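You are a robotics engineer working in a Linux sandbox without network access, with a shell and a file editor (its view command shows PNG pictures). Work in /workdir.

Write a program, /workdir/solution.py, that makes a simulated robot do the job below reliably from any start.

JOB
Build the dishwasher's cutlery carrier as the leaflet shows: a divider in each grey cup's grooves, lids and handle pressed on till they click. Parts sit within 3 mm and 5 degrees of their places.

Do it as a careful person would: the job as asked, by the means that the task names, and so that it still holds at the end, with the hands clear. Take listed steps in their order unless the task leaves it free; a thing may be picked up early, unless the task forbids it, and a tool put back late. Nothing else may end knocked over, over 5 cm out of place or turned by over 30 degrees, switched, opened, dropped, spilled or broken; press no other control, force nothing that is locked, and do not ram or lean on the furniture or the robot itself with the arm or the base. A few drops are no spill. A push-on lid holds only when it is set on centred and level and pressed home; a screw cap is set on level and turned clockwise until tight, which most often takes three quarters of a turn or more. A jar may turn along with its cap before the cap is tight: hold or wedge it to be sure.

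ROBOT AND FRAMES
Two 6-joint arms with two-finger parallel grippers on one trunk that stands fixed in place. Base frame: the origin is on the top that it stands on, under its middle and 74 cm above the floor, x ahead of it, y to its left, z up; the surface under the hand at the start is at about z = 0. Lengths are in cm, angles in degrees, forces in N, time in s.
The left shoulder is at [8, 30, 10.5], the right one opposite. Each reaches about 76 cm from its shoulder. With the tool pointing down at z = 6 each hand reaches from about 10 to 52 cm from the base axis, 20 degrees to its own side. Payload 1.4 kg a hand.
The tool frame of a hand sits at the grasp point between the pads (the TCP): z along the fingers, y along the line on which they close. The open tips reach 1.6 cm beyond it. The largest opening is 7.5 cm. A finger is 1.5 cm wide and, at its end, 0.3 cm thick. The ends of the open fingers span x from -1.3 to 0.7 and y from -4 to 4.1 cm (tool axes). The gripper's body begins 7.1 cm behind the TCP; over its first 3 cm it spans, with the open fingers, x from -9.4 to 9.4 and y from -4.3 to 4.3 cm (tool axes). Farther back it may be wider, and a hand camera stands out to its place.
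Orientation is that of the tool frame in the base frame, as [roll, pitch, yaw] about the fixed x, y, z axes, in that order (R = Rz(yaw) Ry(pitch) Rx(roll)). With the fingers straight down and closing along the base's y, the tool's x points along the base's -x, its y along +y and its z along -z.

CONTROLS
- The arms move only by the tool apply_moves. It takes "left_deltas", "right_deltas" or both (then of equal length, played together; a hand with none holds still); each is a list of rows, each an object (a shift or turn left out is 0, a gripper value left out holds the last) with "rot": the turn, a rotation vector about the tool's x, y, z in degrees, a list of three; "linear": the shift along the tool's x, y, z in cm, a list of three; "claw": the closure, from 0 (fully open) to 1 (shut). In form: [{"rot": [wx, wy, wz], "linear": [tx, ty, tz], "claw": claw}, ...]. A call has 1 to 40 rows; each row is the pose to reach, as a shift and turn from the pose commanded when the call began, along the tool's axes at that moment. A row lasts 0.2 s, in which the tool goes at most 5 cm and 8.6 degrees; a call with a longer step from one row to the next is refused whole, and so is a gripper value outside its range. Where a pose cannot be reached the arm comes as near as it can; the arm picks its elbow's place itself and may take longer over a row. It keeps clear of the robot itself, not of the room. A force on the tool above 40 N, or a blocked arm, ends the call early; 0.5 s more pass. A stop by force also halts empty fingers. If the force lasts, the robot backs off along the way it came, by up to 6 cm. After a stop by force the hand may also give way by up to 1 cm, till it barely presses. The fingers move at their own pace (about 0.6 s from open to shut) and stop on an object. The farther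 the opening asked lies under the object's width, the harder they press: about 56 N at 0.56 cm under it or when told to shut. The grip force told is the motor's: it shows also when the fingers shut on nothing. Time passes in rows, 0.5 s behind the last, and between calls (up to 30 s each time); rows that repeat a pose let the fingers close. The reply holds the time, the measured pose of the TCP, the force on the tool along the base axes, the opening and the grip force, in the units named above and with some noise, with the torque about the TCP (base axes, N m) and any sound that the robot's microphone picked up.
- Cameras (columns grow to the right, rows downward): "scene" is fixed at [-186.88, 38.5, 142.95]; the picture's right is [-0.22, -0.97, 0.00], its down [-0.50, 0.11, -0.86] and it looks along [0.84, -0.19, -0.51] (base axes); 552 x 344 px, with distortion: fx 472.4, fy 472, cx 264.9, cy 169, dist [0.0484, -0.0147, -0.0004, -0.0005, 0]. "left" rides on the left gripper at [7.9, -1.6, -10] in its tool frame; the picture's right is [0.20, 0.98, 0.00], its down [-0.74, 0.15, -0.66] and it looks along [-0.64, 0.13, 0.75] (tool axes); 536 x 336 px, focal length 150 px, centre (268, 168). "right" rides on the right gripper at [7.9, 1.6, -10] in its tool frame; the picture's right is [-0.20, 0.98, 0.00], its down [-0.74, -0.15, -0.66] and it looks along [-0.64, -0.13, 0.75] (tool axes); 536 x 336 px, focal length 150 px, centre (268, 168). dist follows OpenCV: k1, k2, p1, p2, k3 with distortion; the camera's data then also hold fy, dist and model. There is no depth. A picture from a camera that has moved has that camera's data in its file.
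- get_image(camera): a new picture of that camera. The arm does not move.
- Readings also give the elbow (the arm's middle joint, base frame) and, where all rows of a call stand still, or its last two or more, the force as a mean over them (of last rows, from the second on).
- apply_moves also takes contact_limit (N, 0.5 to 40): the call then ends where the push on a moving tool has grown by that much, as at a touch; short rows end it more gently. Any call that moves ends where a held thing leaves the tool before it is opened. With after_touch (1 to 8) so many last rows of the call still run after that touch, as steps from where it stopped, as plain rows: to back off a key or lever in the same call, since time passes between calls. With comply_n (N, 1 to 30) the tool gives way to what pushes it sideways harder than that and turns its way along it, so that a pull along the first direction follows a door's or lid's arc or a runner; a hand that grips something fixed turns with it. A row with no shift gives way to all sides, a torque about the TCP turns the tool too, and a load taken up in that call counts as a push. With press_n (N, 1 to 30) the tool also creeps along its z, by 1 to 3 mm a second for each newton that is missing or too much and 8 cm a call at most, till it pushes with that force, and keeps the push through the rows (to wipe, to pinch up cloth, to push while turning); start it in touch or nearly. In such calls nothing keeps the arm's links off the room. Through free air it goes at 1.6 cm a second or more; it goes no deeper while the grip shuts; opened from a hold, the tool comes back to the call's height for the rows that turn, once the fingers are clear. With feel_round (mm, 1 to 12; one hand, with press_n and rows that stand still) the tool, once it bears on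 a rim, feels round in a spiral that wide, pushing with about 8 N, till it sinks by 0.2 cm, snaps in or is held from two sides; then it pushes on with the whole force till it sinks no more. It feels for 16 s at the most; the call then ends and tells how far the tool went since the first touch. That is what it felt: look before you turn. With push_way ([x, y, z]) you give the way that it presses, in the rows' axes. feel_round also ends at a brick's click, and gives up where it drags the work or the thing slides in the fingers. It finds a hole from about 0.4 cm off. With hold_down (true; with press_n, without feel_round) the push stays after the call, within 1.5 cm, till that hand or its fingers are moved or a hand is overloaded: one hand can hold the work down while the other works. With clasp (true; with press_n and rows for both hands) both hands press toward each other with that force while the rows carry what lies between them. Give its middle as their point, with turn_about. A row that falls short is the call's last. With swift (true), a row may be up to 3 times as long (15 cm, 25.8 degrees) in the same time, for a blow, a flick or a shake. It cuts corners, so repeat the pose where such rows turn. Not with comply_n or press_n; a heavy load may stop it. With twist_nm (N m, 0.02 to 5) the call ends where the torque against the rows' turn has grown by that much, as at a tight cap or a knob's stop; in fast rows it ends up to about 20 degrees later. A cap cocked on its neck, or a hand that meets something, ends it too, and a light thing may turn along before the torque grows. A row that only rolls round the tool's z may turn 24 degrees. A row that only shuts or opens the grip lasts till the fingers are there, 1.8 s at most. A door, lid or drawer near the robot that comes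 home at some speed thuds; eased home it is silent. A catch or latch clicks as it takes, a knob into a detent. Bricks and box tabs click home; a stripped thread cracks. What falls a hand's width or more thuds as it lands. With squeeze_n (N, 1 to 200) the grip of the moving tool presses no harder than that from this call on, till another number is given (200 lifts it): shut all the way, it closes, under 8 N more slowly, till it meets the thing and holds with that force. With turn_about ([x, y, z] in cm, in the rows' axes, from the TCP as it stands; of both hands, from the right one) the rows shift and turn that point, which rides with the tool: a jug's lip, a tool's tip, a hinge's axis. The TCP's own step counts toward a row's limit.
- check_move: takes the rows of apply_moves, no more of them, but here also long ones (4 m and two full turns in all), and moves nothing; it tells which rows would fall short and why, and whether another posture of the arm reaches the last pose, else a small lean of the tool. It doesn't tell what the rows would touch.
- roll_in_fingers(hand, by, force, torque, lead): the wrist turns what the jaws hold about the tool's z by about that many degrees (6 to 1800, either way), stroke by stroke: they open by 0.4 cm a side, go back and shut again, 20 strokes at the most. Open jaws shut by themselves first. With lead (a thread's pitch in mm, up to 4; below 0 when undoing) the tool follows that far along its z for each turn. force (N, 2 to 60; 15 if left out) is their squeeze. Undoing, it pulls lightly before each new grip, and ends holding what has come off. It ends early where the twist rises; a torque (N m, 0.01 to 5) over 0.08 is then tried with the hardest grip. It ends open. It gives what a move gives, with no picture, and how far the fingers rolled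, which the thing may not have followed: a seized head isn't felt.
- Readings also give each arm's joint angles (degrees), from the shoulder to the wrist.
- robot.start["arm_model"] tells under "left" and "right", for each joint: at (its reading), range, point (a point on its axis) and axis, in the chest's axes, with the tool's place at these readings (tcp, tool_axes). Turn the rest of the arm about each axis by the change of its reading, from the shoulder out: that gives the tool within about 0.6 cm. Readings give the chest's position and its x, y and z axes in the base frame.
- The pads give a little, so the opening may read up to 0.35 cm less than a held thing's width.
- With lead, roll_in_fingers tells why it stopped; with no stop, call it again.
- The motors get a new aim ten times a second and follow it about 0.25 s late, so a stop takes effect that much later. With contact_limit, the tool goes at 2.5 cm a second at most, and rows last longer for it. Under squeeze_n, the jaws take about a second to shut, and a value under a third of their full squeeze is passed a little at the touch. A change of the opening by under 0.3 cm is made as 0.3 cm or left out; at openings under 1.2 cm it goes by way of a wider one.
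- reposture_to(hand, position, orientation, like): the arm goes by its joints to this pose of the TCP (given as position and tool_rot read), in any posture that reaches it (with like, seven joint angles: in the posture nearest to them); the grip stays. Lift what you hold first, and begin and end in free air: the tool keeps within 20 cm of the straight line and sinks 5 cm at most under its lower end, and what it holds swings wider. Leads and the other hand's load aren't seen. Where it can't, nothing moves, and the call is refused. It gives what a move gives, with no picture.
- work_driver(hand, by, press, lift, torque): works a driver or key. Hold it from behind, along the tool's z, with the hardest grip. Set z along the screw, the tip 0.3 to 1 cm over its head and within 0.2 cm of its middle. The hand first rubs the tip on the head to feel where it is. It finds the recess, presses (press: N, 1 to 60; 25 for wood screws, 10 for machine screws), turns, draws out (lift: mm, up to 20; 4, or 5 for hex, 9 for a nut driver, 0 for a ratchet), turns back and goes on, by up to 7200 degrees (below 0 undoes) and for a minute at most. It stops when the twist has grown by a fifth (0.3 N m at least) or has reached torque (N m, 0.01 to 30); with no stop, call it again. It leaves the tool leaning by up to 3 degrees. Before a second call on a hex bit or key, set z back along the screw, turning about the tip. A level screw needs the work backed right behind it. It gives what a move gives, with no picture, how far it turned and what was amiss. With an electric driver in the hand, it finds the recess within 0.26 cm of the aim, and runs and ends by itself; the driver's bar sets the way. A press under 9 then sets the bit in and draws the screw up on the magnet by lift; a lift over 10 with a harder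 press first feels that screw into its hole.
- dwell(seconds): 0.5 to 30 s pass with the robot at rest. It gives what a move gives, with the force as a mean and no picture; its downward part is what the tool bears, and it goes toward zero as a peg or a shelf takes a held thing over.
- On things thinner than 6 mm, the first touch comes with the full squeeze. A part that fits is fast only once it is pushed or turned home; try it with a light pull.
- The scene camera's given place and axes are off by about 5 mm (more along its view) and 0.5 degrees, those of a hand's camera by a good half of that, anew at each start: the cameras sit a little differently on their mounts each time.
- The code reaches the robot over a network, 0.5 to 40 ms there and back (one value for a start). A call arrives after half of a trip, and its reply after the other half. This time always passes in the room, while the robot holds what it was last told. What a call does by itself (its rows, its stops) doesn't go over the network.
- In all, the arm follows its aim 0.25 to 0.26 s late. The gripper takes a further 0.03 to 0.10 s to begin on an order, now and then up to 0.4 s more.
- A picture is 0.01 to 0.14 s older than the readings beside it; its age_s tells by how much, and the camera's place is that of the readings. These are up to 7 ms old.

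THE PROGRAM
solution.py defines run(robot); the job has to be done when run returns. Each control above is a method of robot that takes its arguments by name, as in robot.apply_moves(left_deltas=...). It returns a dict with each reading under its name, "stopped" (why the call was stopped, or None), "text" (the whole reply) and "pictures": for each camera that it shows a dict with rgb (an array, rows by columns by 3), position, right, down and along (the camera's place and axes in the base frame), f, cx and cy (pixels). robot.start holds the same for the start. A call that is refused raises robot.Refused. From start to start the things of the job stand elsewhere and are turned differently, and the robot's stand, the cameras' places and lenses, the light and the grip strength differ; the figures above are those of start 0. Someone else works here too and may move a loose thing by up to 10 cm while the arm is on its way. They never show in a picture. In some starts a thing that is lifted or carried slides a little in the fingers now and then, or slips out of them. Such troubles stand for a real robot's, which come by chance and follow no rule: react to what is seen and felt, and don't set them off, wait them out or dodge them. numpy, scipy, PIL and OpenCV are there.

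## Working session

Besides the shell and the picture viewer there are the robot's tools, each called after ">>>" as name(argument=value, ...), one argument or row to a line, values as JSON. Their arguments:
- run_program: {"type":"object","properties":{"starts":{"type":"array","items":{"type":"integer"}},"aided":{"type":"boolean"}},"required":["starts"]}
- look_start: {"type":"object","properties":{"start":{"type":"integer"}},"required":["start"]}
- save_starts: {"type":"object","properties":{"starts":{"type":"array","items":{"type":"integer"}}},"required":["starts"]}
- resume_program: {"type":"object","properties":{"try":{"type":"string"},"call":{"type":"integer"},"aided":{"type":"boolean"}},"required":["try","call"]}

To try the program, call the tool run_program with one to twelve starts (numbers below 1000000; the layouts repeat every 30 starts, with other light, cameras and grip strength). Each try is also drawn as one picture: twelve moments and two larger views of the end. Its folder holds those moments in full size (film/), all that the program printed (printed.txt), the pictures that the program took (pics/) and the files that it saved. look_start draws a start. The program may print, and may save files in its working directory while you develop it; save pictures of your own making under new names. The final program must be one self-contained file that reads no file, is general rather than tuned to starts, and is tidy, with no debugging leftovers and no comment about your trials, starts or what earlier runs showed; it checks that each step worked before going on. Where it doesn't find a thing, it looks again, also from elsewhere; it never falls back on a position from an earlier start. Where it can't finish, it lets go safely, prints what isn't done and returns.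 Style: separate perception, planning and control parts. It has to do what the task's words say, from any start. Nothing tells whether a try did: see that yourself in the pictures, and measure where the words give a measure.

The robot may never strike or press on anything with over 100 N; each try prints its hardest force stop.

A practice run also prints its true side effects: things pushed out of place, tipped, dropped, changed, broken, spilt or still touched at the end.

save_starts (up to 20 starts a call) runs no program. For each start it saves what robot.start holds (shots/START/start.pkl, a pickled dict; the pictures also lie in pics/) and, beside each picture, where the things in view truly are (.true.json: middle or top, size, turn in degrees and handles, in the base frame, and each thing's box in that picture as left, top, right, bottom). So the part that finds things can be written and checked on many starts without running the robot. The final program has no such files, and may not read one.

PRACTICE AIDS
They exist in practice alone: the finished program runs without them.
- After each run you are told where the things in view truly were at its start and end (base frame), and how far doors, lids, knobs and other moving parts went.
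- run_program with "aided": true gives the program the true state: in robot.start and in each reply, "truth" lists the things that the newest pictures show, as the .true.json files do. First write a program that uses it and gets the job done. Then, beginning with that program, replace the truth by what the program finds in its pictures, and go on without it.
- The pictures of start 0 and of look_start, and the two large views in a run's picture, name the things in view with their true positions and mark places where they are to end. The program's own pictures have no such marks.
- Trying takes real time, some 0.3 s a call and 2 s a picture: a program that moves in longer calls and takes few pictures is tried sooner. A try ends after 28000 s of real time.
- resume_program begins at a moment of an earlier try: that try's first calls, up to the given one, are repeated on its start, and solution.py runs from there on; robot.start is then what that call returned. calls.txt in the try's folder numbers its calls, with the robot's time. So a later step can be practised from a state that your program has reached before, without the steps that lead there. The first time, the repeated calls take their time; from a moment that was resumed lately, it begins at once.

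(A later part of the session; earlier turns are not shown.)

```bash
cd /workdir; cat src/d_search.py
```

```text
class View:
    """A picture, where its camera stood, and what the known things hide in it."""

    def __init__(self, world, picture):
        self.picture = picture
        self.to_camera = picture.to_camera()
        self.nearest = self.paint([box for part in world.parts for box in carry(part.pose(), part.kind.boxes)])

    def paint(self, boxes, values=None):
        """A layer that holds, for each pixel, the value (or else the distance) of the nearest box there."""
        layer = np.full(self.picture.blind.shape, np.inf, np.float32)
        boxes = carry(self.to_camera, np.reshape(boxes, (-1, 8, 3)))
        distances = np.linalg.norm(boxes, axis=2).min(1)
        for k in np.argsort(-distances):
            if boxes[k, :, 2].min() > 0.5:
                hull = cv2.convexHull(np.int32(self.picture.project(boxes[k]) + 0.5))
                cv2.fillConvexPoly(layer, hull, float((distances if values is None else values)[k]))
        return layer

    def seen(self, poses, points):
        """Pixels of a thing's points at each pose, and how much each counts: nothing if hidden, less if far."""
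        points = carry(np.float32(self.to_camera @ poses), np.float32(points))
        pixels, distances = self.picture.project(points), np.linalg.norm(points, axis=-1)
        free = self.picture.shows(points) & (distances < self.picture.lookup(self.nearest, pixels))
        return pixels, free * np.minimum(45 / distances, 1) ** 2


class Hunt:
    """Searches pictures for a thing on the table, together with what stands in it."""

    def __init__(self, world, pictures, root):
        self.views, self.rng, self.kind = [View(world, picture) for picture in pictures], world.rng, root.kind
        pieces = [(part.kind, inverse(root.pose()) @ part.pose()) for part in root.members()]
        self.boxes = np.concatenate([carry(pose, kind.boxes) for kind, pose in pieces])
        self.hues = np.concatenate([kind.box_hues for kind, _ in pieces])
        self.probes = np.concatenate([0.6 * self.boxes[:, k] + 0.4 * self.boxes.mean(1) for k in (0, 3, 5, 6)])
        rows = np.concatenate([np.dstack([carry(pose, solid.points), carry(pose, solid.points + 0.2 * solid.along),
                                          solid.outward @ pose[:3, :3].T])[solid.convex]
                               for solid, pose in [(kind.plain, pose) for kind, pose in pieces]])
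        self.edges = np.float32(np.moveaxis(rows[self.rng.permutation(len(rows))[:150]], 2, 0))
        self.enough = 0.6 * np.sqrt(len(pictures))

    def colouring(self, poses):
        """The share of the thing that has the right hue in the pictures, at each pose."""
        right = total = 0
        for view in self.views:
            pixels, weights = view.seen(poses, self.probes)
            right += np.mean(weights * (view.picture.lookup(view.picture.hues, pixels) == np.tile(self.hues, 4)), 1)
            total += weights.mean(1)
        return right / np.maximum(total, self.enough)

    def outline(self, poses, samples=150):
        """How well the thing's edges match the pictures, at each pose."""
        (points, ahead, outward), matched, total = self.edges[:, :samples], 0, 0
        for view in self.views:
            eyes = np.float32(inverse(view.to_camera @ poses)[:, None, :3, 3])
            facing = ((eyes - points) * outward > 0.05).any(2)
            weights = view.seen(poses, points)[1] * facing / (facing.sum(1, keepdims=True) + 1)
            match = view.picture.runs_along(*(carry(np.float32(view.to_camera @ poses), row) for row in (points, ahead)))
            matched, total = matched + (match * weights).sum(1), total + weights.sum(1)
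        return matched / np.maximum(total, self.enough)

    def merit(self, poses):
        return self.outline(poses) + 0.4 * self.colouring(poses)

    def standing(self, count=3):
        """The likeliest distinct poses of the thing standing on the table, with their merits."""
        def poses(rows):
            return on_table(*rows.T) @ self.kind.rest

        period = 360 if self.kind is LEAFLET else 180
        cells = np.mgrid[-14:64:1.5, -78:50:1.5, 0:1].reshape(3, -1).T
        cells = cells[self.colouring(poses(cells)) > 0.25]
        rows = (cells[:, None] + np.outer(np.arange(0, period, 15), [0, 0, 1])).reshape(-1, 3)
        colouring = self.colouring(poses(rows))
        rows, colouring = rows[colouring > 0.45], colouring[colouring > 0.45]
        rows = rows[np.argsort(-self.outline(poses(rows), 24) - 0.2 * colouring)[:1200]]
        for kept, apart, jitter in ((30, 1.5, 1.0), (10, 2.0, 0.5), (count, 2.5, 0)):
            if not len(rows):
                return []
            merits, best = self.merit(poses(rows)), []
            while len(best) < kept and merits.max() > 0:
                best.append((merits.max(), rows[merits.argmax()]))
                away = rows - best[-1][1]
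                away[:, 2] = ((away[:, 2] + period / 2) % period - period / 2) / 12
                merits[np.linalg.norm(away, axis=1) < apart] = 0
            steps = self.rng.normal(0, jitter, (30, 3)) * [0.6, 0.6, 5] * (np.arange(30) > 0)[:, None]
            rows = np.reshape([row + steps for _, row in best], (-1, 3))
        return [(merit, poses(row[None])[0]) for merit, row in best]

    def tumbled(self, near, reach, count=4):
        """The likeliest distinct poses of the thing lying anyhow about a place, bred from random ones."""
        def jolted(poses, turns, shifts):
            motions = np.zeros_like(poses) + np.eye(4)
            motions[:, :3, :3], motions[:, :3, 3] = turns.as_matrix(), shifts
            poses = poses @ middle @ motions @ inverse(middle)
            poses[:, 2, 3] -= np.minimum(lowest(poses), 0)
            return poses

        def lowest(poses):
            return (poses[:, 2, :3] @ corners.T).min(1) + poses[:, 2, 3]

        def distinct(poses, merits, apart, most):
            marks = np.c_[carry(poses, self.kind.middle[None])[:, 0] / apart, np.abs(poses[:, :3, 1:3]).reshape(-1, 6) * 6 / apart]
            order = np.argsort(-merits)
            return order[np.sort(np.unique(np.int16(np.floor(marks[order])), axis=0, return_index=True)[1])[:most]]

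        middle, corners, size = shift(*self.kind.middle), self.boxes.reshape(-1, 3), 80000
        turning = 1.3 / np.linalg.norm(self.kind.middle - self.kind.plain.low)
        poses = jolted(np.tile(inverse(middle), (size, 1, 1)), Rotation.random(size, self.rng), 0)
        poses[:, :2, 3] += near[:2] + self.rng.normal(0, reach, (size, 2))
        poses[:, 2, 3] += 11 * self.rng.uniform(0, 1, size) ** 6 - lowest(poses)
        for kept, children, jitter, samples in ((2500, 10, 1.2, 0), (1200, 15, 0.9, 20), (500, 20, 0.6, 30), (120, 30, 0.45, 50),
                                                (30, 50, 0.25, 80), (count, 1, 0, 150)):
            merits = 0.4 * self.colouring(poses) + (self.outline(poses, samples) if samples else 0)
            best = distinct(poses, merits, 3.0, kept)
            steps = self.rng.normal(0, jitter, (len(best) * children, 6)) * (np.arange(len(best) * children) % children > 0)[:, None]
            poses = jolted(np.repeat(poses[best], children, 0), Rotation.from_rotvec(turning * steps[:, :3]), steps[:, 3:])
        return list(zip(merits[best], poses))

    def quality(self, pose, fits):
        """Rates a fitted pose by its edges, the telling hue inside its outline and other hues just outside it."""
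        boxes, hue, counts = carry(pose, self.boxes), self.hues.max(), np.zeros(4)
        for view in self.views:
            body = np.uint8(view.paint(boxes, self.hues) == hue)
            free, right = view.picture.blind == 0, view.picture.hues == hue
            inside = free & (body > 0) & (view.paint(boxes) < view.nearest)
            wide, narrow = (cv2.dilate(body, np.ones((k, k))) for k in (9, 3))
            ring = free & (wide > narrow) & np.isinf(view.nearest)
            counts += right[inside].sum(), inside.sum(), np.sum(~right[ring]), ring.sum()
        inside, outside = counts[::2] / (counts[1::2] + 10)
        score = mean_score(fits)
        self.detail = score, self.merit(pose[None])[0], inside, outside
        return score * self.merit(pose[None])[0] * min(inside / 0.8, 1) * (0.3 + 0.7 * outside)


class Sighting:
    """A place in one picture where a thing may be, though the camera's own place is still in doubt."""

    def __init__(self, world, hunt, root, pose):
        view, = hunt.views
        self.world, self.picture, self.kind, self.seen = world, view.picture, root.kind, view.to_camera @ pose
        with world.on_trial(root), world.as_in(self.picture) as hand:
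            self.lay(root)
            fit = self.apply(root)
            self.seen = world.seen_from(hand, root)[0]
            self.quality = hunt.quality(inverse(view.to_camera) @ self.seen, [fit])

    def lay(self, root):
        pose = self.picture.hand.camera() @ self.seen
        root.lay(on_table(*pose[:2, 3], heading(pose)), 10)

    def apply(self, root):
        """Takes the thing to lie in this line of sight and fits it there."""
        sightline = shift(*self.kind.middle)
        sightline[:3, :3] = Rotation.align_vectors(inverse(self.seen)[:3, 3] - self.kind.middle, [0, 0, 1])[0].as_matrix()
        information = np.linalg.inv(spread(0.5, 0.5, 4, 4, 4, 4, about=sightline))
        self.world.absorb(self.picture.hand, root, self.seen, information, np.zeros(6))
        return self.world.fit(self.picture.hand, self.picture, root)

    def shows(self, root):
        """Whether this is a known thing seen again; if so, the sighting takes over which way round it is."""
        pose, jacobian = self.world.seen_from(self.picture.hand, root)
        covariance = jacobian @ self.world.covariance @ jacobian.T + spread(0.4, 0.4, 0.4, 2, 2, 2)
        for seen in self.seen @ turn("z", [0, 180]):
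            miss = to_twist(inverse(pose) @ seen)
            if miss @ np.linalg.solve(covariance, miss) < 20:
                self.seen = seen
                return True
        return False


def taken(world, root, pose):
    """Whether a thing at this pose would stand in another one that is already known."""
    return any(np.mean(np.all(np.abs(carry(inverse(part.pose()) @ pose, root.kind.dots) - part.kind.middle)
                              < part.kind.plain.high - part.kind.middle, 1)) > 0.1
               for part in world.parts if part.root() is not root)


def calibrate(world, pictures):
    """Finds the green and blue things picture by picture, the clearest first, which ties the cameras together."""
    roots = {root.kind: root for root in world.missing() if root.kind in (GREEN_CUP, *LIDS)}
    sightings = []
    for picture, root in itertools.product(pictures, roots.values()):
        hunt = Hunt(world, [picture], root)
        sightings += [Sighting(world, hunt, root, pose) for merit, pose in hunt.standing() if merit > 0.7]
    for sighting in sorted(sightings, key=lambda sighting: -sighting.quality):
        if sighting.quality < 0.45:
            break
        with world.as_in(sighting.picture) as hand:
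            root = next(filter(sighting.shows, world.all(sighting.kind)), None)
            spare = [part for part in world.missing() if part.kind is sighting.kind]
            if root is None and spare and not taken(world, spare[0], hand.camera() @ sighting.seen):
                root = spare[0]
                sighting.lay(root)
            if root:
                sighting.apply(root)
    for root in reversed(world.parts):
        if taken(world, root, root.pose()):
            root.lose()


def fit_in_all(world, pictures, root, pose):
    """Takes a thing to lie about there and fits it and what stands in it in each picture, the nearest first."""
    root.lay(pose, 0.5)
    fits = []
    for picture in sorted(pictures, key=lambda picture: -picture.size_of(root.kind, picture.to_camera() @ pose))[:6]:
        with world.as_in(picture) as hand:
            fits += [world.fit(hand, picture, part) for part in world.largest_first(hand, picture) if part.root() is root]
    return fits


def find(world, pictures, root, near=None):
    """Searches the pictures together for a missing thing, which may have tumbled near a place, and tracks it if it shows."""
    hunt = Hunt(world, pictures, root)
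    places = [(1.0, pose) for _, pose in hunt.standing() if not taken(world, root, pose)]
    if near is not None and root.kind in CARRIED:
        places += [(0.85, pose) for _, pose in hunt.tumbled(near, 3 + 1.5 * len(pictures))]
    rated = []
    for weight, pose in places:
        with world.on_trial(root):
            fits = fit_in_all(world, pictures, root, pose)
            rated.append((weight * hunt.quality(root.pose(), fits), root.pose(), hunt.detail))
    quality, pose, _ = max(rated, key=lambda entry: entry[0], default=(0, None, 0))
    world.log = rated
    if quality > root.kind.least_quality:
        fit_in_all(world, pictures, root, pose)
    return root.found
```

```bash
cd /workdir; cat src/e_planning.py
```

```text
# ======================================================================================
# Planning
# ======================================================================================

class Room:
    """What one arm has to keep clear of, with the other one parked or where it is."""

    FAR = 4.0

    def __init__(self, world, hand, without=(), other_parked=False):
        self.hand, other = hand, world.other(hand)
        self.things = [(part.kind, np.float32(inverse(part.pose()))) for part in world.parts
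                       if part.parent is not hand and part not in without] + [(TRUNK, np.eye(4))]
        frames = other.frames(parked_joints(other.sign) if other_parked else other.joints)
        self.other = [np.float32(row[::2]) for row in arm_balls(frames)]

    def gaps(self, points, radii=0.0):
        """How far the balls of each row stay from all things, up to FAR."""
        points, radii = np.float32(points), np.broadcast_to(np.float32(radii), points.shape[1])
        gaps, reach = np.full(points.shape[:2], self.FAR), self.FAR + radii[:, None]
        for kind, to_own in self.things:
            own = carry(to_own, points)
            near = np.nonzero(((own > kind.plain.low - reach) & (own < kind.plain.high + reach)).all(2))
            gaps[near] = np.minimum(gaps[near], kind.distance(own[near]) - radii[near[1]])
        return gaps.min(1)

    def clearance(self, joints, dots, floor=0.0):
        """The least gap at each posture. The dots, in the tool frame, outline the fingers and what they hold."""
        frames = self.hand.frames(joints)
        centres, radii = arm_balls(frames)
        dots = carry(frames[-1], dots)
        to_other = np.linalg.norm(np.float32(centres[:, ::2, None]) - self.other[0], axis=3) - self.other[1]
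        to_base = np.linalg.norm(centres[:, 13:] - arm_base(self.hand.sign)[:3, 3], axis=2) - radii[13:]
        return np.minimum.reduce([self.gaps(centres, radii), self.gaps(dots),
                                  (centres[..., 2] - radii).min(1) - 3, dots[..., 2].min(1) - floor,
                                  (to_other.min(2) - radii[::2]).min(1) - 3, to_base.min(1) - 7])

    def aloft(self, postures, dots):
        """Which postures are free and keep the hand above whatever else may stand on the table."""
        high = self.hand.frames(postures)[-1][:, 2, 3] > 16
        high[high] = self.clearance(postures[high], dots, floor=2.5) > 2
        return high

    def route(self, start, goal, dots, rng):
        """Postures that lead from start to goal through free air: two trees grow from the ends till they meet."""
        at_start, at_goal = self.clearance(np.array([start, goal]), dots, floor=2.5)

        def farthest(a, b):
            path = beads_of_joints(a, b)
            from_start, to_goal = (np.abs(path - end).max(1) for end in (start, goal))
            needed = np.minimum(np.minimum(at_start + from_start / 15, at_goal + to_goal / 15) - 0.2, 1.5)
            blocked = np.nonzero(self.clearance(path, dots, floor=2.5) < needed)[0]
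            return path[max(blocked[0] - 2, 0)] if len(blocked) else b

        def straightened(corners):
            stops = np.concatenate([np.linspace(a, b, 4)[:-1] for a, b in zip(corners, corners[1:])] + [corners[-1:]])
            kept = [0]
            while kept[-1] < len(stops) - 1:
                kept.append(next(k for k in range(len(stops) - 1, kept[-1], -1)
                                 if k == kept[-1] + 1 or np.allclose(farthest(stops[kept[-1]], stops[k]), stops[k])))
            return stops[kept]

        if np.allclose(farthest(start, goal), goal):
            return [start, goal]
        vias = (start + rng.uniform(-0.1, 1.1, (500, 6)) * (goal - start) + rng.normal(0, 1, (500, 6)) * [8, 10, 10, 10, 15, 20]
                + rng.uniform(0, 1, (500, 6)) * [0, -30, -10, -30, 0, 0])
        vias = np.clip(vias, JOINT_LOW + 4, JOINT_HIGH - 4)
        vias = vias[self.aloft(vias, dots)]
        trees = [[start]], [[goal]]
        for count, via in enumerate(sorted(vias, key=lambda via: effort(start, via) + effort(via, goal))):
            for tree in trees[::(-1) ** count]:
                chain = min(tree, key=lambda chain: effort(chain[-1], via))
                via = farthest(chain[-1], via)
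                tree.append(chain + [via])
            if np.allclose(trees[0][-1][-1], trees[1][-1][-1]):
                return straightened(straightened(trees[1][-1] + trees[0][-1][-2::-1])[::-1])
        raise Setback(f"no free way for the {self.hand.side} arm")


def effort(start, end):
    return np.linalg.norm((end - start) * [1, 1, 1, 0.7, 0.5, 0.3])


def beads_of_joints(start, end, step=2.0):
    count = int(np.ceil(np.max(np.abs(end - start) * [1, 1, 1, 0.7, 0.5, 0.4]) / step)) + 1
    return np.linspace(start, end, max(count, 2))


def finger_dots(opening, shut=None):
    """Points along the edges of both fingers, in the tool frame, and along their ends while they close that far."""
    stages = [(opening, 8)] + [(width, 4) for width in np.arange(shut or opening, opening, 0.6)]
    return np.concatenate([beads(corners[k], corners[k + 4], 0.6)
                           for width, edges in stages for corners in finger_corners(width) for k in range(edges)])


def survey_joints(sign, swing, roll=0):
    """A high posture that looks over the table; swing turns the arm toward the trunk and roll the camera."""
    joints = solve_joints(sign, pointing_down([26, 30 * sign, 26], 0, 30))
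    joints[[0, 5]] = swing, roll
    return joints


def parked_joints(sign):
    return survey_joints(sign, -25)


SWEEP = [(-50, 100), (-10, 100), (30, 100), (70, 90), (80, 30), (65, -100), (15, -100), (-35, -100)]


def best_views(world, picture, targets, direction):
    """Postures from which the picture's camera shows the targets, the nearest and most along the direction first."""
    def merits(postures):
        tools = hand.frames(postures)[-1]
        cameras = tools @ hand.mount()
        rays, seen = targets - cameras[:, None, :3, 3], carry(inverse(cameras), targets)
        distances = np.linalg.norm(rays, axis=2)
        shown = picture.shows(seen) & (seen[..., 2] > 0.55 * distances)
        apart = np.linalg.norm(targets - tools[:, None, :3, 3], axis=2).min(1) > 10
        return apart * shown.mean(1) ** 3 * np.mean((rays @ direction / distances) ** 2 / distances, 1)

    hand, room = picture.hand, Room(world, picture.hand)
    postures = world.rng.uniform([-40, -30, 30, -60, 25, -112], [110, 80, 150, 82, 155, 112], (30000, 6))
    for jitter in (6, 3, 0):
        postures = postures[np.argsort(-merits(postures))[:1500]]
        postures = postures[room.aloft(postures, finger_dots(hand.opening))][:60]
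        if jitter:
            postures = (postures + world.rng.normal(0, jitter, (60, *postures.shape))).reshape(-1, 6)
            postures = np.clip(postures, JOINT_LOW + 8, JOINT_HIGH - 8)
    return postures


class Grip:
    """A way to hold a part: the tool's pose in the part's axes, the width held, the opening and the way back."""

    def __init__(self, kind, pose, width, opening, cost=0.0):
        self.pose, self.width, self.opening, self.cost = pose, width, opening, cost
        self.back = inverse(pose) @ raised(pose, 3.4) if kind is HANDLE else shift(0, 0, -4.6)


@functools.cache
def grips_of(kind):
    """All grips on a part that leave fingers and camera clear of the rest of it."""
    if kind in CUPS:
        ways = [((side * 2.75, y, 8.9), 90, 0.3, 2.6, 0) for side in (1, -1) for y in (-2, 2)]
        ways += [((0, side * 4.35, z), 0, 0.3, 2.6, cost) for side in (1, -1) for z, cost in ((8.9, 0.3), (9.4, 0.8))]
    elif kind in LIDS:
        ways = [((0, 0, 2.8), 0, 1.15, 3.2, 0), ((0, 0, 2.8), 90, 3.0, 5.2, 0.8)]
    elif kind is DIVIDER:
        ways = [((0, 0, z), 0, 0.27, 2.2, cost) for z, cost in ((8.2, 0), (8.7, 0.5))]
    else:
        ways = [((x, 0, 16.5), 0, 2.35, 5.0, abs(x) / 3) for x in (-4.3, 0, 4.3)]
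    grips = [Grip(kind, pointing_down(point, facing + about, pitch), width, opening,
                  cost + abs(pitch - 15) / 20 + max(pitch - 30, 0) / 12)
             for point, facing, width, opening, cost in ways
             for about in (0, 180) for pitch in (-20, -10, 0, 10, 17, 24, 30, 36, 43, 50)]
    camera = beads(*ARM_BALLS[-1][1:], 1.0)
    return [grip for grip in grips if kind.distance(carry(grip.pose, finger_dots(grip.opening))).min() > 0.1
            and np.all(kind.distance(carry(grip.pose, camera[:, :3])) > camera[:, 3])]


class Place:
    """Where a part is taken or left, and the poses by which it gets there."""

    def __init__(self, pose, way=(), entry=None):
        self.pose, self.way, self.entry = pose, list(way) or [raised(pose, 3)], entry


class Entry:
    """How a part goes into its seat: leaning, it dips in with one corner, is drawn to the walls and set upright."""

    def __init__(self, seat, corner, flip):
        self.seat, self.corner, self.flip = seat, np.array(corner), turn("z", flip)
        self.half, self.leans, self.dip, self.back, self.over = self.figures(seat.kind)
        self.tip = shift(*self.corner * self.half, 0)

    @staticmethod
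    def figures(kind):
        """Half the entering size, the leans, the dip, and the corner's offsets before and after it is drawn."""
        if kind in CUPS:
            return (2.9, 4.5), (8, 5), 0.65, (-0.25, -0.35), (0.3, 0.25)
        if kind in LIDS:
            return (2.55, 4.15), (7, 4.5), 0.55, (-0.35, -0.35), (0.25, 0.25)
        if kind is DIVIDER:
            return (2.55, 0), (12, 0), 0.55, (-0.6, 0), (0.35, 0)
        return (13.75, 1.0), (0, 16), 0.9, (0, -0.4), (0, 0.5)

    def pose(self, height, toward=(0, 0), leaning=(0, 0)):
        """The part's pose with its leading corner that high over its final place."""
        about_y, about_x = self.corner * self.leans * leaning
        at_tip = shift(*self.corner * toward, height) @ turn("y", about_y) @ turn("x", -about_x)
        return self.seat.pose() @ self.tip @ at_tip @ inverse(self.tip) @ self.flip

    def approach(self):
        """Poses that lead to the waiting one; the handle comes in from the side, astride the cups."""
        aside = [self.pose(self.seat.depth + 2, (0, 8 * self.corner[0]), (1, 1))]
        return aside * (self.seat.kind is HANDLE) + [self.waiting()]

    def waiting(self):
        return self.pose(self.seat.depth + 1.5, (0.7 * (self.seat.kind in CUPS), 0), (1, 1))

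    def poised(self):
        return self.pose(self.seat.depth + 0.35, self.back, (1, 1))

    def stages(self, sweep):
        """For each rim that the part has to pass, its paths as speed and poses.

        In the direction in which no leaning helps, the part is swept to and fro on the rim till it drops in.
        """
        def feel(height, toward=(0, 0), leaning=(0, 0)):
            return [self.pose(height, toward + way * sweep * unguided, leaning) for way in (0, 1, -1, 0)]

        low, drawn, unguided = self.seat.depth - self.dip, (self.back[0], self.over[1]), np.equal(self.leans, 0)
        dip = [self.pose(low, self.back, (1, 1))]
        rise = [self.pose(low, drawn, (1, 1)), self.pose(low, drawn, (1, 0)), self.pose(low, (self.over[0], 0), (1, 0)),
                self.pose(low, (self.over[0], 0)), self.pose(max(low - 0.3, 0))]
        if self.seat.depth > GROOVE_DEPTH:
            return [[(0.4, dip + rise)], [(0.15, feel(GROOVE_DEPTH - 0.35) + [self.pose(GROOVE_DEPTH - 0.9)])]]
        if unguided.any():
            return [[(0.15, feel(low, self.back, (1, 1))), (0.4, rise + [self.pose(low - 0.8)])]]
        return [[(0.4, dip + rise)]]

    def reached(self, pose, wanted):
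        """Whether a part at this pose is about as low as wanted, and not beside the seat."""
        aside = np.abs((inverse(self.seat.pose()) @ pose)[:2, 3])
        return (self.height(pose) < self.height(wanted) + (1.0 if self.seat.kind is HANDLE else 0.52)
                and np.all(aside < (0.7, 0.35 if self.seat.kind is DIVIDER else 0.7)))

    def height(self, pose):
        """How far the highest corner of a part at this pose is above its final place."""
        return carry(inverse(self.seat.pose()) @ pose, CUBE * [*self.half, 0])[:, 2].max()

    def place(self):
        return Place(self.pose(0), self.approach() + [self.poised(), self.pose(self.seat.depth)], self)


class Seat:
    """A place in the carrier or a stand: what goes there, into which part, how deep, and with how much play."""

    def __init__(self, kind, holder, local, depth, play):
        self.kind, self.holder, self.local, self.depth, self.play = kind, holder, local, depth, play
        self.slack = play + (kind not in CLICKING) * spread(0, 0, 0.5, 0.5, 0.5, 0)
        self.part, self.pushes = None, 0

    def pose(self):
        return self.holder.pose() @ self.local

    def fill(self, part, doubt=0.0):
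        """Takes the part to sit here, or up to about `doubt` higher."""
        self.part = part
        part.put(self.holder, self.local, self.play + spread(0, 0, doubt, 0, 0, 0), self.slack)

    def rise(self):
        """How high its part stands above its place."""
        return (inverse(self.local) @ self.part.local())[2, 3]

    def places(self):
        both = Entry.figures(self.kind)[1][1] > 0
        return [Entry(self, (x, y), flip).place() for x in (1, -1) for y in (1, -1)[:1 + both] for flip in (0, 180)]


class Step:
    """One hand takes a part with a grip and leaves it at a place."""

    def __init__(self, part=None, hand=None, grip=None, place=None, cost=np.inf):
        self.part, self.hand, self.grip, self.place, self.cost = part, hand, grip, place, cost


class Mover:
    """Finds the best way to bring one part somewhere, setting it down in between if need be."""

    RELAY_COST = 2.0

    def __init__(self, world, part, along=(), whim=0.0):
        self.part, self.grips = part, grips_of(part.kind)
        self.held = isinstance(part.parent, Hand)
        if self.held:
            grip = part.parent.grip
            self.grips = self.grips + [Grip(part.kind, inverse(part.local()), grip.width, grip.opening)]
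        self.options = [(hand, grip) for hand in world.hands.values() for grip in self.grips]
        self.grip_costs = [grip.cost for _, grip in self.options] + world.rng.uniform(0, whim, len(self.options))
        self.rooms = {hand: Room(world, hand, [part, *along], other_parked=True) for hand in world.hands.values()}
        self.room = next(iter(self.rooms.values()))

    def postures(self, place):
        """The joints for every hand and grip: at the place, drawn back from it and on the way to it."""
        tools = np.array([[place.pose @ grip.pose, place.pose @ grip.pose @ grip.back, *place.way @ grip.pose]
                          for grip in self.grips])
        return np.concatenate([hand.joints_for(tools) for hand in self.rooms])

    def reach_costs(self, place):
        """Joints near their limits count against a way, as does, for an entry, a stretched and so less steady arm."""
        joints = self.postures(place)
        room = joint_room(joints).min(1)
        stretch = [np.linalg.norm((place.pose - arm_base(hand.sign))[:2, 3]) for hand, _ in self.options]
        costs = 8 / np.maximum(room, 1) + np.abs(joints[:, 0, 4] - 90) / 40
        return np.where(room > 3 - self.held, costs + bool(place.entry) * (np.maximum(stretch, 41) - 41) / 2.5, np.inf)

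    def costs(self, place, wanted=True):
        """What speaks against each of the wanted hands and grips at a place."""
        costs, joints = np.where(wanted, self.reach_costs(place), np.inf), self.postures(place)
        groups = [(hand, grip.opening, grip.width) for hand, grip in self.options]
        for (hand, *widths), group in itertools.groupby(np.nonzero(costs < np.inf)[0], lambda k: groups[k]):
            index = list(group)
            gaps = self.rooms[hand].clearance(joints[index].reshape(-1, 6), finger_dots(*widths)).reshape(len(index), -1).min(1)
            costs[index] += np.where(gaps > 0.2, 0.4 / np.maximum(gaps, 0.1), np.inf)
        return costs

    def fits(self, place):
        """Whether the part itself finds room on its way to an entry."""
        return self.room.gaps(carry(np.array(place.way[:-1]), self.part.kind.dots)).min() > 0.05

    def taking(self):
        if self.held:
            return np.array([0 if option == (self.part.parent, self.grips[-1]) else np.inf for option in self.options])
        return self.costs(Place(self.part.pose())) + self.grip_costs

    def direct(self, goals):
        steps = [Step(self.part, *self.options[costs.argmin()], goal, costs.min()) for goal in goals
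                 for costs in [self.taking + self.costs(goal, self.taking < np.inf)]]
        return cheapest(steps)

    def spots(self, avoid=(), count=7):
        """Free places on the table in front of the robot, the roomiest first, each turned in many ways."""
        grid = np.array(list(itertools.product(range(16, 42, 2), range(-24, 15, 2), [1.0])))
        ring = carry(turn("z", np.arange(0, 360, 20)), np.array([[3.0, 0, 0], [5.5, 0, 0]])).reshape(-1, 3)
        merits = self.room.gaps(grid[:, None] + ring)
        merits = np.where(merits > 0.6, merits - np.abs(grid[:, 0] - 28) / 15, -np.inf)
        for point in avoid:
            merits[np.linalg.norm(grid[:, :2] - point[:2], axis=1) < 8] = -np.inf
        spots = []
        while len(spots) < count and merits.max() > -np.inf:
            spots.append(grid[np.argmax(merits)])
            merits[np.linalg.norm(grid - spots[-1], axis=1) < 6] = -np.inf
        return [Place(on_table(*spot[:2], yaw)) for spot in spots for yaw in range(0, 360, 30)]

    def relayed(self, goals):
        """The first step of the best way over a spot on the table."""
        leaving = np.min([self.costs(goal) for goal in goals], 0) + self.grip_costs
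        spots = self.spots()
        wanted = np.minimum(self.taking, leaving) < np.inf
        table = np.array([self.reach_costs(spot) for spot in spots])
        checked = set()
        while len(spots):
            totals = (table + self.taking).min(1) + (table + leaving).min(1) + self.RELAY_COST
            best = np.argmin(totals)
            if best in checked or totals[best] == np.inf:
                return Step(self.part, *self.options[np.argmin(table[best] + self.taking)], spots[best], totals[best])
            table[best] = self.costs(spots[best], wanted)
            checked.add(best)
        return Step()


def cheapest(steps):
    return min(steps, key=lambda step: step.cost, default=Step())


def choose_step(world, parts, seat, whim):
    """The best next step toward getting one of the parts into the seat; with whim, other grips get their turn."""
    movers = [Mover(world, part, whim=whim) for part in parts]
    goals = list(filter(movers[0].fits, seat.places()))
    step = cheapest([mover.direct(goals) for mover in movers])
    if step.cost > 5 and goals and seat.kind in CUPS + LIDS:
        return cheapest([step] + [mover.relayed(goals) for mover in movers])
    return step


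HANDY_YAW = 76


def awkwardness(x, y, yaw):
    """How far the carrier stands from where the arms reach it best from above."""
    return np.hypot(x - 22, 0.7 * (y + 10)) + np.maximum(np.abs(yaw % 180 - HANDY_YAW) - 10, 0) / 4


def haul_paths(world, frame):
    """Ways of the carrier to a handier place, the best first: its poses, the points swept and the lids in the way."""
    members, start = frame.members(), np.r_[frame.pose()[:2, 3], heading(frame.pose())]
    lids = [part for part in world.parts if part.kind in LIDS and part.parent is None]
    room = Room(world, world.hands["right"], members + lids)
    dots = np.concatenate([carry(inverse(frame.pose()) @ part.pose(), part.kind.dots[::3]) for part in members])
    goals = np.mgrid[18:31:2, -28:-3:2, 56:110:10].reshape(3, -1).T.astype(float)
    goals[:, 2] = start[2] + (goals[:, 2] - start[2] + 90) % 180 - 90
    gains = awkwardness(*start) - awkwardness(*goals.T) - np.linalg.norm((goals - start) * [1, 1, 0.25], axis=1) / 10
    options = []
    for gain, goal in sorted(zip(gains, goals), key=lambda pair: -pair[0])[:150]:
        path = on_table(*np.linspace(start, goal, 9).T)
        swept = carry(path, dots)
        gaps = [room.gaps(swept)] + [lid.kind.distance(carry(inverse(lid.pose()), swept.reshape(-1, 3)))
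                                     .reshape(9, -1).min(1) for lid in lids]
        blocked, *met = [np.any(row < np.minimum(row[0] - 0.1 + np.arange(9) / 4, 1.2)) for row in gaps]
        if not blocked and gain - 3 * sum(met) > 1.5:
            options.append((gain - 3 * sum(met), path[1:], swept, list(itertools.compress(lids, met))))
    return [option[1:] for option in sorted(options, key=lambda option: -option[0])]


def choose_haul(world, frame):
    """The best step toward drawing the carrier to a handier place: by one of its parts, or a lid out of the way."""
    members = frame.members()
    movers = [(Mover(world, part).taking, Mover(world, part, members)) for part in members if part.kind is not DIVIDER]
    for path, swept, lids in haul_paths(world, frame)[:10]:
        steps = []
        for taking, mover in movers:
            way = path @ inverse(frame.pose()) @ mover.part.pose()
            costs = taking + mover.costs(Place(way[-1], way), taking < np.inf)
            steps.append(Step(mover.part, *mover.options[costs.argmin()], Place(way[-1], way), costs.min()))
        if lids:
            mover = Mover(world, lids[0])
            steps = [mover.direct(mover.spots(swept.reshape(-1, 3)[::5]))]
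        if cheapest(steps).cost < 8:
            return cheapest(steps)
    return Step()
```

```bash
cd /workdir; cat src/f_control.py src/g_job.py
```

```text
# ======================================================================================
# Control
# ======================================================================================

class Arm:
    """Moves one arm and keeps the world's readings up to date."""

    FRICTION = np.array([0.2, 0.25, 0.25, 0.25, 0.3, 0.25])
    STIFFNESS = np.array([80, 80, 80, 10, 10, 10])

    def __init__(self, robot, world, side):
        self.robot, self.world, self.side = robot, world, side
        self.hand = world.hands[side]
        self.hand.read(robot.start)
        self.aim, self.trim = self.hand.joints, np.zeros(6)
        self.clicked, self.latest = False, None

    def listen(self, reply):
        self.clicked |= "snap" in reply["text"]
        return reply

    def play(self, postures, opening=None, **options):
        """Commands these postures, one to a row. Returns False if the arm was stopped."""
        for first in range(0, len(postures), 40):
            batch = np.array(postures[first:first + 40])
            tools = link_frames(self.hand.sign, np.vstack([self.aim, batch]))[-1]
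            rows = [{"linear": twist[:3].tolist(), "rot": np.degrees(twist[3:]).tolist()}
                    for twist in map(to_twist, inverse(tools[0]) @ tools[1:])]
            if opening is not None:
                rows[0]["claw"] = float(1 - opening / OPEN)
            try:
                reply = self.listen(self.robot.apply_moves(**{self.side + "_deltas": rows}, **options))
            except self.robot.Refused as refusal:
                raise Setback(f"a move was refused: {refusal}") from refusal
            for hand in self.world.hands.values():
                hand.read(reply)
            self.aim, self.trim = (self.hand.joints, np.zeros(6)) if reply["stopped"] else (batch[-1], self.trim)
            self.check_load()
            if reply["stopped"]:
                return False
        return True

    def check_load(self):
        part = self.world.load(self.hand)
        if part and not self.holds(self.hand.grip):
            part.lose()
            raise Setback(f"the {part.kind.name} slipped out of the fingers")

    def holds(self, grip):
        return max(grip.width - 0.4, 0.1) < self.hand.opening < grip.width + 0.3

    def follow(self, corners, speed=4.0, **options):
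        """Runs through postures at up to `speed` cm a row, starting and ending gently."""
        path = np.concatenate([beads_of_joints(a, b, 0.5) for a, b in zip(corners, corners[1:])])
        tools = link_frames(self.hand.sign, path)[-1]
        steps = inverse(tools[:-1]) @ tools[1:]
        turns = np.degrees(Rotation.from_matrix(steps[:, :3, :3]).magnitude())
        rows = np.r_[0, np.cumsum(np.maximum(np.linalg.norm(steps[:, :3, 3], axis=1) / speed, turns / min(7.5, 4 * speed)) + 1e-6)]
        count = int(np.ceil(rows[-1])) + 1 + 2 * (rows[-1] > 0.7)
        paces = np.minimum(np.minimum(np.arange(1, count + 1), np.arange(count, 0, -1) - 0.3) / 2.5, 1)
        marks = np.cumsum(paces) / paces.sum() * rows[-1]
        return self.play(np.stack([np.interp(marks, rows, joint) for joint in path.T], 1), **options)

    def travel(self, goal, opening=None):
        """Goes to a posture round whatever is in the way."""
        load, dots = self.world.load(self.hand), finger_dots(max(self.hand.opening, opening or 0))
        if load:
            dots = np.concatenate([dots, carry(load.local(), load.kind.dots)])
        corners = Room(self.world, self.hand).route(self.hand.joints, goal, dots, self.world.rng)
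        self.relax()
        arrived = self.follow([self.aim, *corners[1:]], 3.0 if load else 4.0, opening=opening)
        self.relax()
        if not arrived or np.abs(self.hand.joints - goal).max() > 8:
            raise Setback(f"the {self.side} arm was stopped on its way")

    def relax(self):
        """In free air the arm rests where it is told to, so there the readings can set a lost aim right."""
        self.trim = np.zeros(6)
        if np.abs(self.aim - self.hand.joints).max() > 1.0:
            self.aim = self.hand.joints

    def joints_for(self, tool):
        joints = self.hand.joints_for(tool)
        if np.min(joint_room(joints)) < 0.7:
            raise Setback(f"out of the {self.side} arm's reach")
        return joints

    def slide(self, *tools, speed=1.5, **options):
        """Takes the tool along straight lines, leading each joint by what its friction holds back."""
        corners = [self.aim]
        last, joints = self.hand.pose(), self.hand.joints
        for tool in tools:
            count = int(np.ceil(max(np.divide(gap(last, tool), (1.0, 3.0))) + 1e-6))
            postures = self.joints_for(np.array([between(last, tool, (k + 1) / count) for k in range(count)]))
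            leads = self.FRICTION * np.tanh(np.diff(np.vstack([joints, postures]), axis=0) / 0.08)
            corners += list(postures + self.trim + leads)
            last, joints = tool, postures[-1]
        return self.follow(corners, speed, **options)

    def settle(self, tool, within=0.1, point=np.zeros(3), tries=3):
        """Slides to a pose and corrects till a point of the tool lies that near its place."""
        for _ in range(tries):
            if not self.slide(tool):
                raise Setback(f"the {self.side} hand met something")
            self.trim = np.clip(self.trim + 0.5 * (self.joints_for(tool) - self.hand.joints), -1.5, 1.5)
            miss = carry(self.hand.pose(), point[None])[0] - carry(tool, point[None])[0]
            if np.linalg.norm(miss * [1, 1, 0.7]) < within and gap(self.hand.pose(), tool)[1] < 0.7:
                break

    def press(self, point):
        """Pushes straight down on a point, harder and harder till something clicks, and tells whether it did.

        Each soft joint is led by as much as it takes to bring up the force.
        """
        rest = self.hand.joints + self.trim
        axes = joint_axes(self.hand.sign, self.hand.frames(self.hand.joints))
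        per_newton = -np.degrees((axes[2] + axes[3] * point[1] - axes[4] * point[0]) / 100 / self.STIFFNESS)
        for newtons in (10, 18, 24, 29, 34, 39):
            clicked_before = self.clicked
            if not self.follow([self.aim, rest + newtons * per_newton], 0.6) or clicked_before:
                break
        self.follow([self.aim, rest], 1.0)
        return self.clicked

    def rise(self):
        """Takes the gripper's body straight up from where it starts, then draws the arm in."""
        start, body = link_frames(self.hand.sign, self.aim)[-1], shift(-3, 0, -8)
        outward = turn("z", -self.hand.sign * self.aim[0])
        postures = []
        for share in np.linspace(0.1, 1, 10):
            pose = raised(start @ body, share * max(34 - (start @ body)[2, 3], 0))
            pose[:3, :3] = (outward @ turn("y", -35 * share) @ inverse(outward) @ pose)[:3, :3]
            postures.append(solve_joints(self.hand.sign, pose @ inverse(body)))
        self.follow([self.aim, *postures, survey_joints(self.hand.sign, self.aim[0])])

    def grip(self):
        self.play([self.aim], 0, squeeze_n=40)

    def set_opening(self, opening, **options):
        self.play([self.aim] * 2, opening, **options)

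    def picture(self):
        shot = self.listen(self.robot.get_image(camera=self.side))["pictures"][self.side]
        self.latest = Picture(shot, self.hand)
        return self.latest

    def look(self, *wanted):
        return self.world.track(self.hand, self.picture(), wanted)


# ======================================================================================
# The job
# ======================================================================================

class Builder:
    """Works through the leaflet, checking each step and looking again when one fails."""

    EASY = 4.5

    def __init__(self, robot):
        self.world = world = World()
        self.arms = {hand: Arm(robot, world, side) for side, hand in world.hands.items()}
        self.frame, self.seats, self.racks, self.setbacks = world.add(FRAME), [], {}, 0
        for kind in [GREEN_CUP, GREEN_LID] + [BLUE_LID] * 3:
            world.add(kind)
        for kind, stand, xs in ((DIVIDER, DIVIDER_STAND, (-DIVIDER_PITCH, 0, DIVIDER_PITCH)), (HANDLE, HANDLE_STAND, (0,))):
            holder = world.add(stand)
            for x in xs:
                rack = Seat(kind, holder, shift(x, 0, STAND_FLOOR), stand.plain.high[2] - STAND_FLOOR,
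                            spread(0.1, 0.07, 0.02, 1, 0.2, 0.5))
                rack.fill(world.add(kind))
                self.racks[rack.part] = rack
        for kind in [LEAFLET] + [GREY_CUP] * 3:
            world.add(kind)

    def note(self, *words):
        pass

    # Looking

    def survey(self):
        """Sweeps both cameras over the table and finds what is on it."""
        pictures = []
        for arm in self.arms.values():
            arm.rise()
        for hand, arm in self.arms.items():
            for count, view in enumerate(SWEEP):
                arm.follow([arm.aim, survey_joints(hand.sign, *view)])
                pictures.append(arm.picture())
                if count < 3:
                    self.world.measure_mount(hand, pictures[-1])
            arm.follow([arm.aim, parked_joints(hand.sign)])
        calibrate(self.world, pictures)
        for root in self.world.missing():
            find(self.world, pictures, root)

    def seek(self, root):
        """Looks for a missing thing from fresh viewpoints, first from those that show where it last was."""
        def shown(view):
            hand, joints = view
            return self.arms[hand].latest.size_of(root.kind, inverse(hand.camera_at(joints)) @ root.pose())

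        views = [(hand, survey_joints(hand.sign, *view + self.world.rng.uniform(-12, 3, 2)))
                 for hand in self.arms if not self.world.load(hand) for view in SWEEP]
        views.sort(key=shown, reverse=True)
        pictures = []
        for batch in (views[:4], views[4:9], views[9:]):
            for hand, joints in sorted(batch, key=lambda view: (view[0].sign, view[1][5] > 0, view[1][0])):
                arm = self.use(hand)
                arm.travel(joints)
                arm.look()
                pictures.append(arm.latest)
            if batch and find(self.world, pictures, root):
                return
        raise Setback(f"cannot find the {root.kind.name}")

    def confirm(self, arms, *parts):
        """Looks at parts; a thing on the table that no camera shows where it should be counts as lost."""
        fits = [item for arm in arms for item in arm.look(*parts).items()]
        for root in {part.root() for part in parts}:
            own = [fit for part, fit in fits if part.root() is root]
            if root.parent is None and not any(fit.good() for fit in own) and sum(fit.size for fit in own) > 40:
                root.lose()
                raise Setback(f"the {root.kind.name} is not where it was")

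    def watcher(self, arm, entry):
        """Brings the other arm's camera round to watch the handle, if there is room for it."""
        other = self.arms[self.world.other(arm.hand)]
        targets = carry(np.array([entry.poised(), entry.pose(entry.seat.depth)]), HANDLE_OUTLINE).reshape(-1, 3)
        for joints in best_views(self.world, other.picture(), targets, entry.seat.pose()[:3, 1])[::15]:
            with contextlib.suppress(Setback):
                other.travel(joints)
                return [other]
        return []

    # Handling

    def use(self, hand):
        """The arm of that hand, the other one having made way."""
        self.park(self.world.other(hand))
        return self.arms[hand]

    def park(self, hand):
        if np.abs(hand.joints - parked_joints(hand.sign)).max() > 5:
            self.arms[hand].travel(parked_joints(hand.sign))

    def pinch(self, arm, part, grip):
        arm.travel(arm.joints_for(part.pose() @ grip.pose @ grip.back), grip.opening)
        self.confirm([arm], part)
        arm.slide(part.pose() @ grip.pose @ shift(*0.65 * grip.back[:3, 3]))
        try:
            self.confirm([arm], part)
            arm.settle(part.pose() @ grip.pose, 0.2)
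            arm.grip()
            self.note("width", arm.hand.opening)
            if not arm.holds(grip):
                part.root().lose()
                raise Setback(f"missed the {part.kind.name}")
        except Setback:
            self.withdraw(arm, grip)
            raise
        arm.hand.grip = grip

    def withdraw(self, arm, grip):
        arm.set_opening(grip.opening)
        arm.slide(arm.hand.pose() @ grip.back)

    def take(self, arm, part, grip):
        hand = arm.hand
        self.pinch(arm, part, grip)
        off = to_twist(inverse(hand.pose()) @ part.pose() @ grip.pose) * [1, 0, 1, 0, 1, 0]
        part.put(hand, from_twist(off) @ inverse(grip.pose), spread(0.12, 0.04, 0.12, 0.4, 0.6, 0.4, about=grip.pose),
                 spread(0.2, 0.01, 0.4, 0.1, 4, 0.1, about=grip.pose))
        arm.slide(raised(hand.pose(), 3))
        arm.look(part)

    def set_down(self, arm, part, pose):
        arm.travel(arm.joints_for(raised(pose, 3) @ inverse(part.local())))
        arm.look(part)
        arm.slide(raised(pose, -0.1) @ inverse(part.local()), speed=1.0)
        part.lay(pose)

    def enter(self, arm, cameras, part, entry, sweep):
        """One attempt to bring the part from its waiting pose past the rims of the seat."""
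        def tool(pose):
            return pose @ inverse(part.local())

        tip, holder = (part.local() @ entry.flip @ entry.tip)[:3, 3], entry.seat.holder
        self.confirm(cameras, part, holder)
        arm.settle(tool(entry.poised()), 0.25, tip, 2)
        self.confirm(cameras, part, holder)
        arm.settle(tool(entry.poised()), 0.15, tip, 2)
        for paths in entry.stages(sweep):
            for speed, poses in paths:
                arm.slide(*map(tool, poses), speed=speed)
            for camera in cameras:
                camera.look(part, holder)
            self.note("level", entry.height(poses[-1]), entry.height(part.pose()), to_twist(inverse(entry.seat.pose() @ entry.flip) @ part.pose()) * [1, 1, 1, 57, 57, 57])
            if not entry.reached(part.pose(), poses[-1]):
                return False
        return True

    def lower(self, arm, part, seat, tool):
        """Takes a part that is inside its seat down to the bottom, where a lid or the handle has to click."""
        if seat.depth > 1:
            arm.slide(raised(tool, -0.2), speed=1.0, contact_limit=12)
        return part.kind not in CLICKING or seat not in self.seats or arm.press(seat.pose()[:3, 3])

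    def insert(self, arm, part, entry):
        """Seats the held part, trying anew if it meets a rim."""
        def tool(pose):
            return pose @ inverse(part.local())

        seat, cameras, arm.clicked = entry.seat, [arm], False
        arm.travel(arm.joints_for(tool(entry.approach()[0])))
        if part.kind is HANDLE:
            arm.look(part, seat.holder)
            arm.slide(tool(entry.waiting()))
            cameras += self.watcher(arm, entry)
        try:
            for sweep in (0.3, 0.4, 0.4, 0.5):
                if self.enter(arm, cameras, part, entry, sweep) and self.lower(arm, part, seat, tool(entry.pose(0))):
                    self.note("lowered", entry.height(part.pose()))
                    seat.fill(part, 0 if arm.clicked else 0.2 + max(entry.height(part.pose()), 0))
                    return
                self.note("attempt failed")
                arm.slide(tool(entry.pose(seat.depth + 0.5)), tool(entry.waiting()))
                arm.relax()
                for root in (part, seat.holder.root()):
                    root.loosen(root.slack / 4)
            raise Setback(f"the {part.kind.name} does not go in")
        except Setback:
            if part.parent is arm.hand:
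                self.use(arm.hand).slide(*map(tool, entry.approach()[::-1]))
            raise

    def carry_out(self, step):
        arm, part, place = self.use(step.hand), step.part, step.place
        self.note(part.kind.name, step.hand.side, "cost", step.cost, step.grip.pose[:3, 3], place.entry.corner if place.entry else place.pose[:2, 3])
        if part.parent is not step.hand:
            self.take(arm, part, step.grip)
        if place.entry:
            self.insert(arm, part, place.entry)
        else:
            self.set_down(arm, part, place.pose)
        self.withdraw(arm, step.grip)
        self.confirm([arm], part)

    def push_home(self, seat):
        """Grips a part that stands too high in its seat and takes it down."""
        part = seat.part
        seat.pushes += 1
        place = Place(raised(part.pose(), -seat.rise()), [part.pose()])
        step = Mover(self.world, part).direct([place])
        self.note("push home", part.kind.name, seat.rise(), step.cost)
        if step.cost < np.inf:
            arm = self.use(step.hand)
            self.pinch(arm, part, step.grip)
            arm.clicked = False
            try:
                self.lower(arm, part, seat, raised(arm.hand.pose(), -seat.rise()))
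                seat.fill(part, 0.3)
            finally:
                self.withdraw(arm, step.grip)
            self.confirm([arm], part)

    def haul(self, step):
        """Draws the carrier across the table by one of its parts."""
        arm, part = self.use(step.hand), step.part
        self.note("haul", part.kind.name, step.hand.side, step.cost, step.place.pose[:2, 3])
        self.pinch(arm, part, step.grip)
        to_tool, to_frame = (inverse(part.pose()) @ pose for pose in (arm.hand.pose(), self.frame.pose()))
        try:
            arm.slide(*[raised(pose, 0.15) @ to_tool for pose in step.place.way], speed=0.8, contact_limit=15)
        finally:
            pose = arm.hand.pose() @ inverse(to_tool) @ to_frame
            self.frame.lay(on_table(*pose[:2, 3], heading(pose)), 0.4)
            self.withdraw(arm, step.grip)
        self.confirm([arm], part, self.frame)

    # The leaflet's order

    def next_seat(self):
        """The first empty seat."""
        if not self.seats:
            way = np.sign(np.cos(np.radians(heading(self.frame.pose()) - HANDY_YAW)))
            self.seats = [Seat(kind, self.frame, shift(way * BAY_PITCH * bay, 0, FRAME_FLOOR), FRAME_WALL - FRAME_FLOOR,
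                               spread(0.06, 0.07, 0.02, 0.1, 0.1, 0.6))
                          for kind, bay in ((GREY_CUP, 1.5), (GREY_CUP, 0.5), (GREY_CUP, -0.5), (GREEN_CUP, -1.5))]
        cups = [seat.part for seat in self.seats[:4]]
        if len(self.seats) == 4 and all(cups):
            snug = spread(0.03, 0.03, 0.02, 0.2, 0.2, 0.4)
            self.seats += [Seat(DIVIDER, cup, shift(0, 0, CUP_FLOOR), CUP_HEIGHT - CUP_FLOOR, snug) for cup in cups[:3]]
            self.seats += [Seat(kind, cup, shift(0, 0, CUP_HEIGHT - LID_SKIRT_HEIGHT), LID_SKIRT_HEIGHT, snug)
                           for cup, kind in zip(cups, [BLUE_LID] * 3 + [GREEN_LID])]
            self.seats += [Seat(HANDLE, self.frame, shift(0, 0, FRAME_FLOOR), SOCKET_TOP - FRAME_FLOOR,
                                spread(0.08, 0.08, 0.03, 1.5, 0.1, 0.3))]
        return next((seat for seat in self.seats if seat.part is None), None)

    def advance(self):
        """Does the next thing that the job needs. Returns False once nothing is left."""
        if not self.frame.found:
            self.seek(self.frame)
        seat = self.next_seat()
        proud = [other for other in self.seats if other.part and other.rise() > PROUD and other.pushes < 2]
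        if proud and not any(map(self.world.load, self.arms)):
            self.push_home(proud[0])
            return True
        if seat is None:
            return False
        spare = [part for part in self.world.stock
                 if part.kind is seat.kind and all(part is not other.part for other in self.seats)]
        held = [part for part in spare if part.parent in self.arms]
        for part in held or spare:
            if not part.root().found:
                self.seek(part.root())
        step = choose_step(self.world, held or spare, seat, 0.7 * self.setbacks)
        if held and (step.cost == np.inf or self.setbacks % 3 == 2):
            step = self.put_away(held[0])
        elif not held and step.cost > (2 * self.EASY if seat.kind in CUPS + LIDS else self.EASY):
            haul = choose_haul(self.world, self.frame)
            step = haul if haul.cost < np.inf else step
        if step.cost == np.inf:
            for part in [] if held else spare:
                part.root().lose()
            raise Setback(f"no way to seat a {seat.kind.name}")
        if step.part.root() is self.frame and not step.place.entry:
            self.haul(step)
        else:
            self.carry_out(step)
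        self.setbacks *= seat.part is None
        return True

    def put_away(self, part):
        """The step that returns a held part to its stand or sets it on the table."""
        mover = Mover(self.world, part)
        return mover.direct(self.racks[part].places() if part in self.racks else mover.spots())

    def work(self):
        for _ in range(80):
            try:
                if not self.advance():
                    return
            except (Setback, ValueError) as setback:
                print("Setback:", setback)
                self.note("SETBACK", repr(setback))
                self.setbacks += 1
                if self.setbacks > 9:
                    return

    def let_go(self, arm, part):
        """Puts a held part away, or else lowers it onto what lies beneath."""
        with contextlib.suppress(Setback):
            step = self.put_away(part)
            if step.cost < np.inf:
                self.carry_out(step)
        if part.parent is arm.hand:
            with contextlib.suppress(Setback):
                arm.slide(raised(arm.hand.pose(), -carry(part.pose(), part.kind.dots)[:, 2].min()), contact_limit=6)
            part.lose()
            self.withdraw(arm, arm.hand.grip)

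    def leave(self):
        """Lets go of anything still held, takes the hands away and tells what is left undone."""
        for hand, arm in self.arms.items():
            with contextlib.suppress(Setback):
                if part := self.world.load(hand):
                    self.let_go(arm, part)
                self.park(hand)
        undone = [part.kind for part in self.world.stock if part.kind in CARRIED]
        for seat in self.seats:
            if seat.part and seat.rise() < PROUD:
                undone.remove(seat.kind)
        print("Not in place: " + ", ".join(kind.name for kind in undone) if undone else "The carrier is built.")


def run(robot):
    builder = Builder(robot)
    try:
        builder.survey()
        builder.work()
    finally:
        builder.leave()
```

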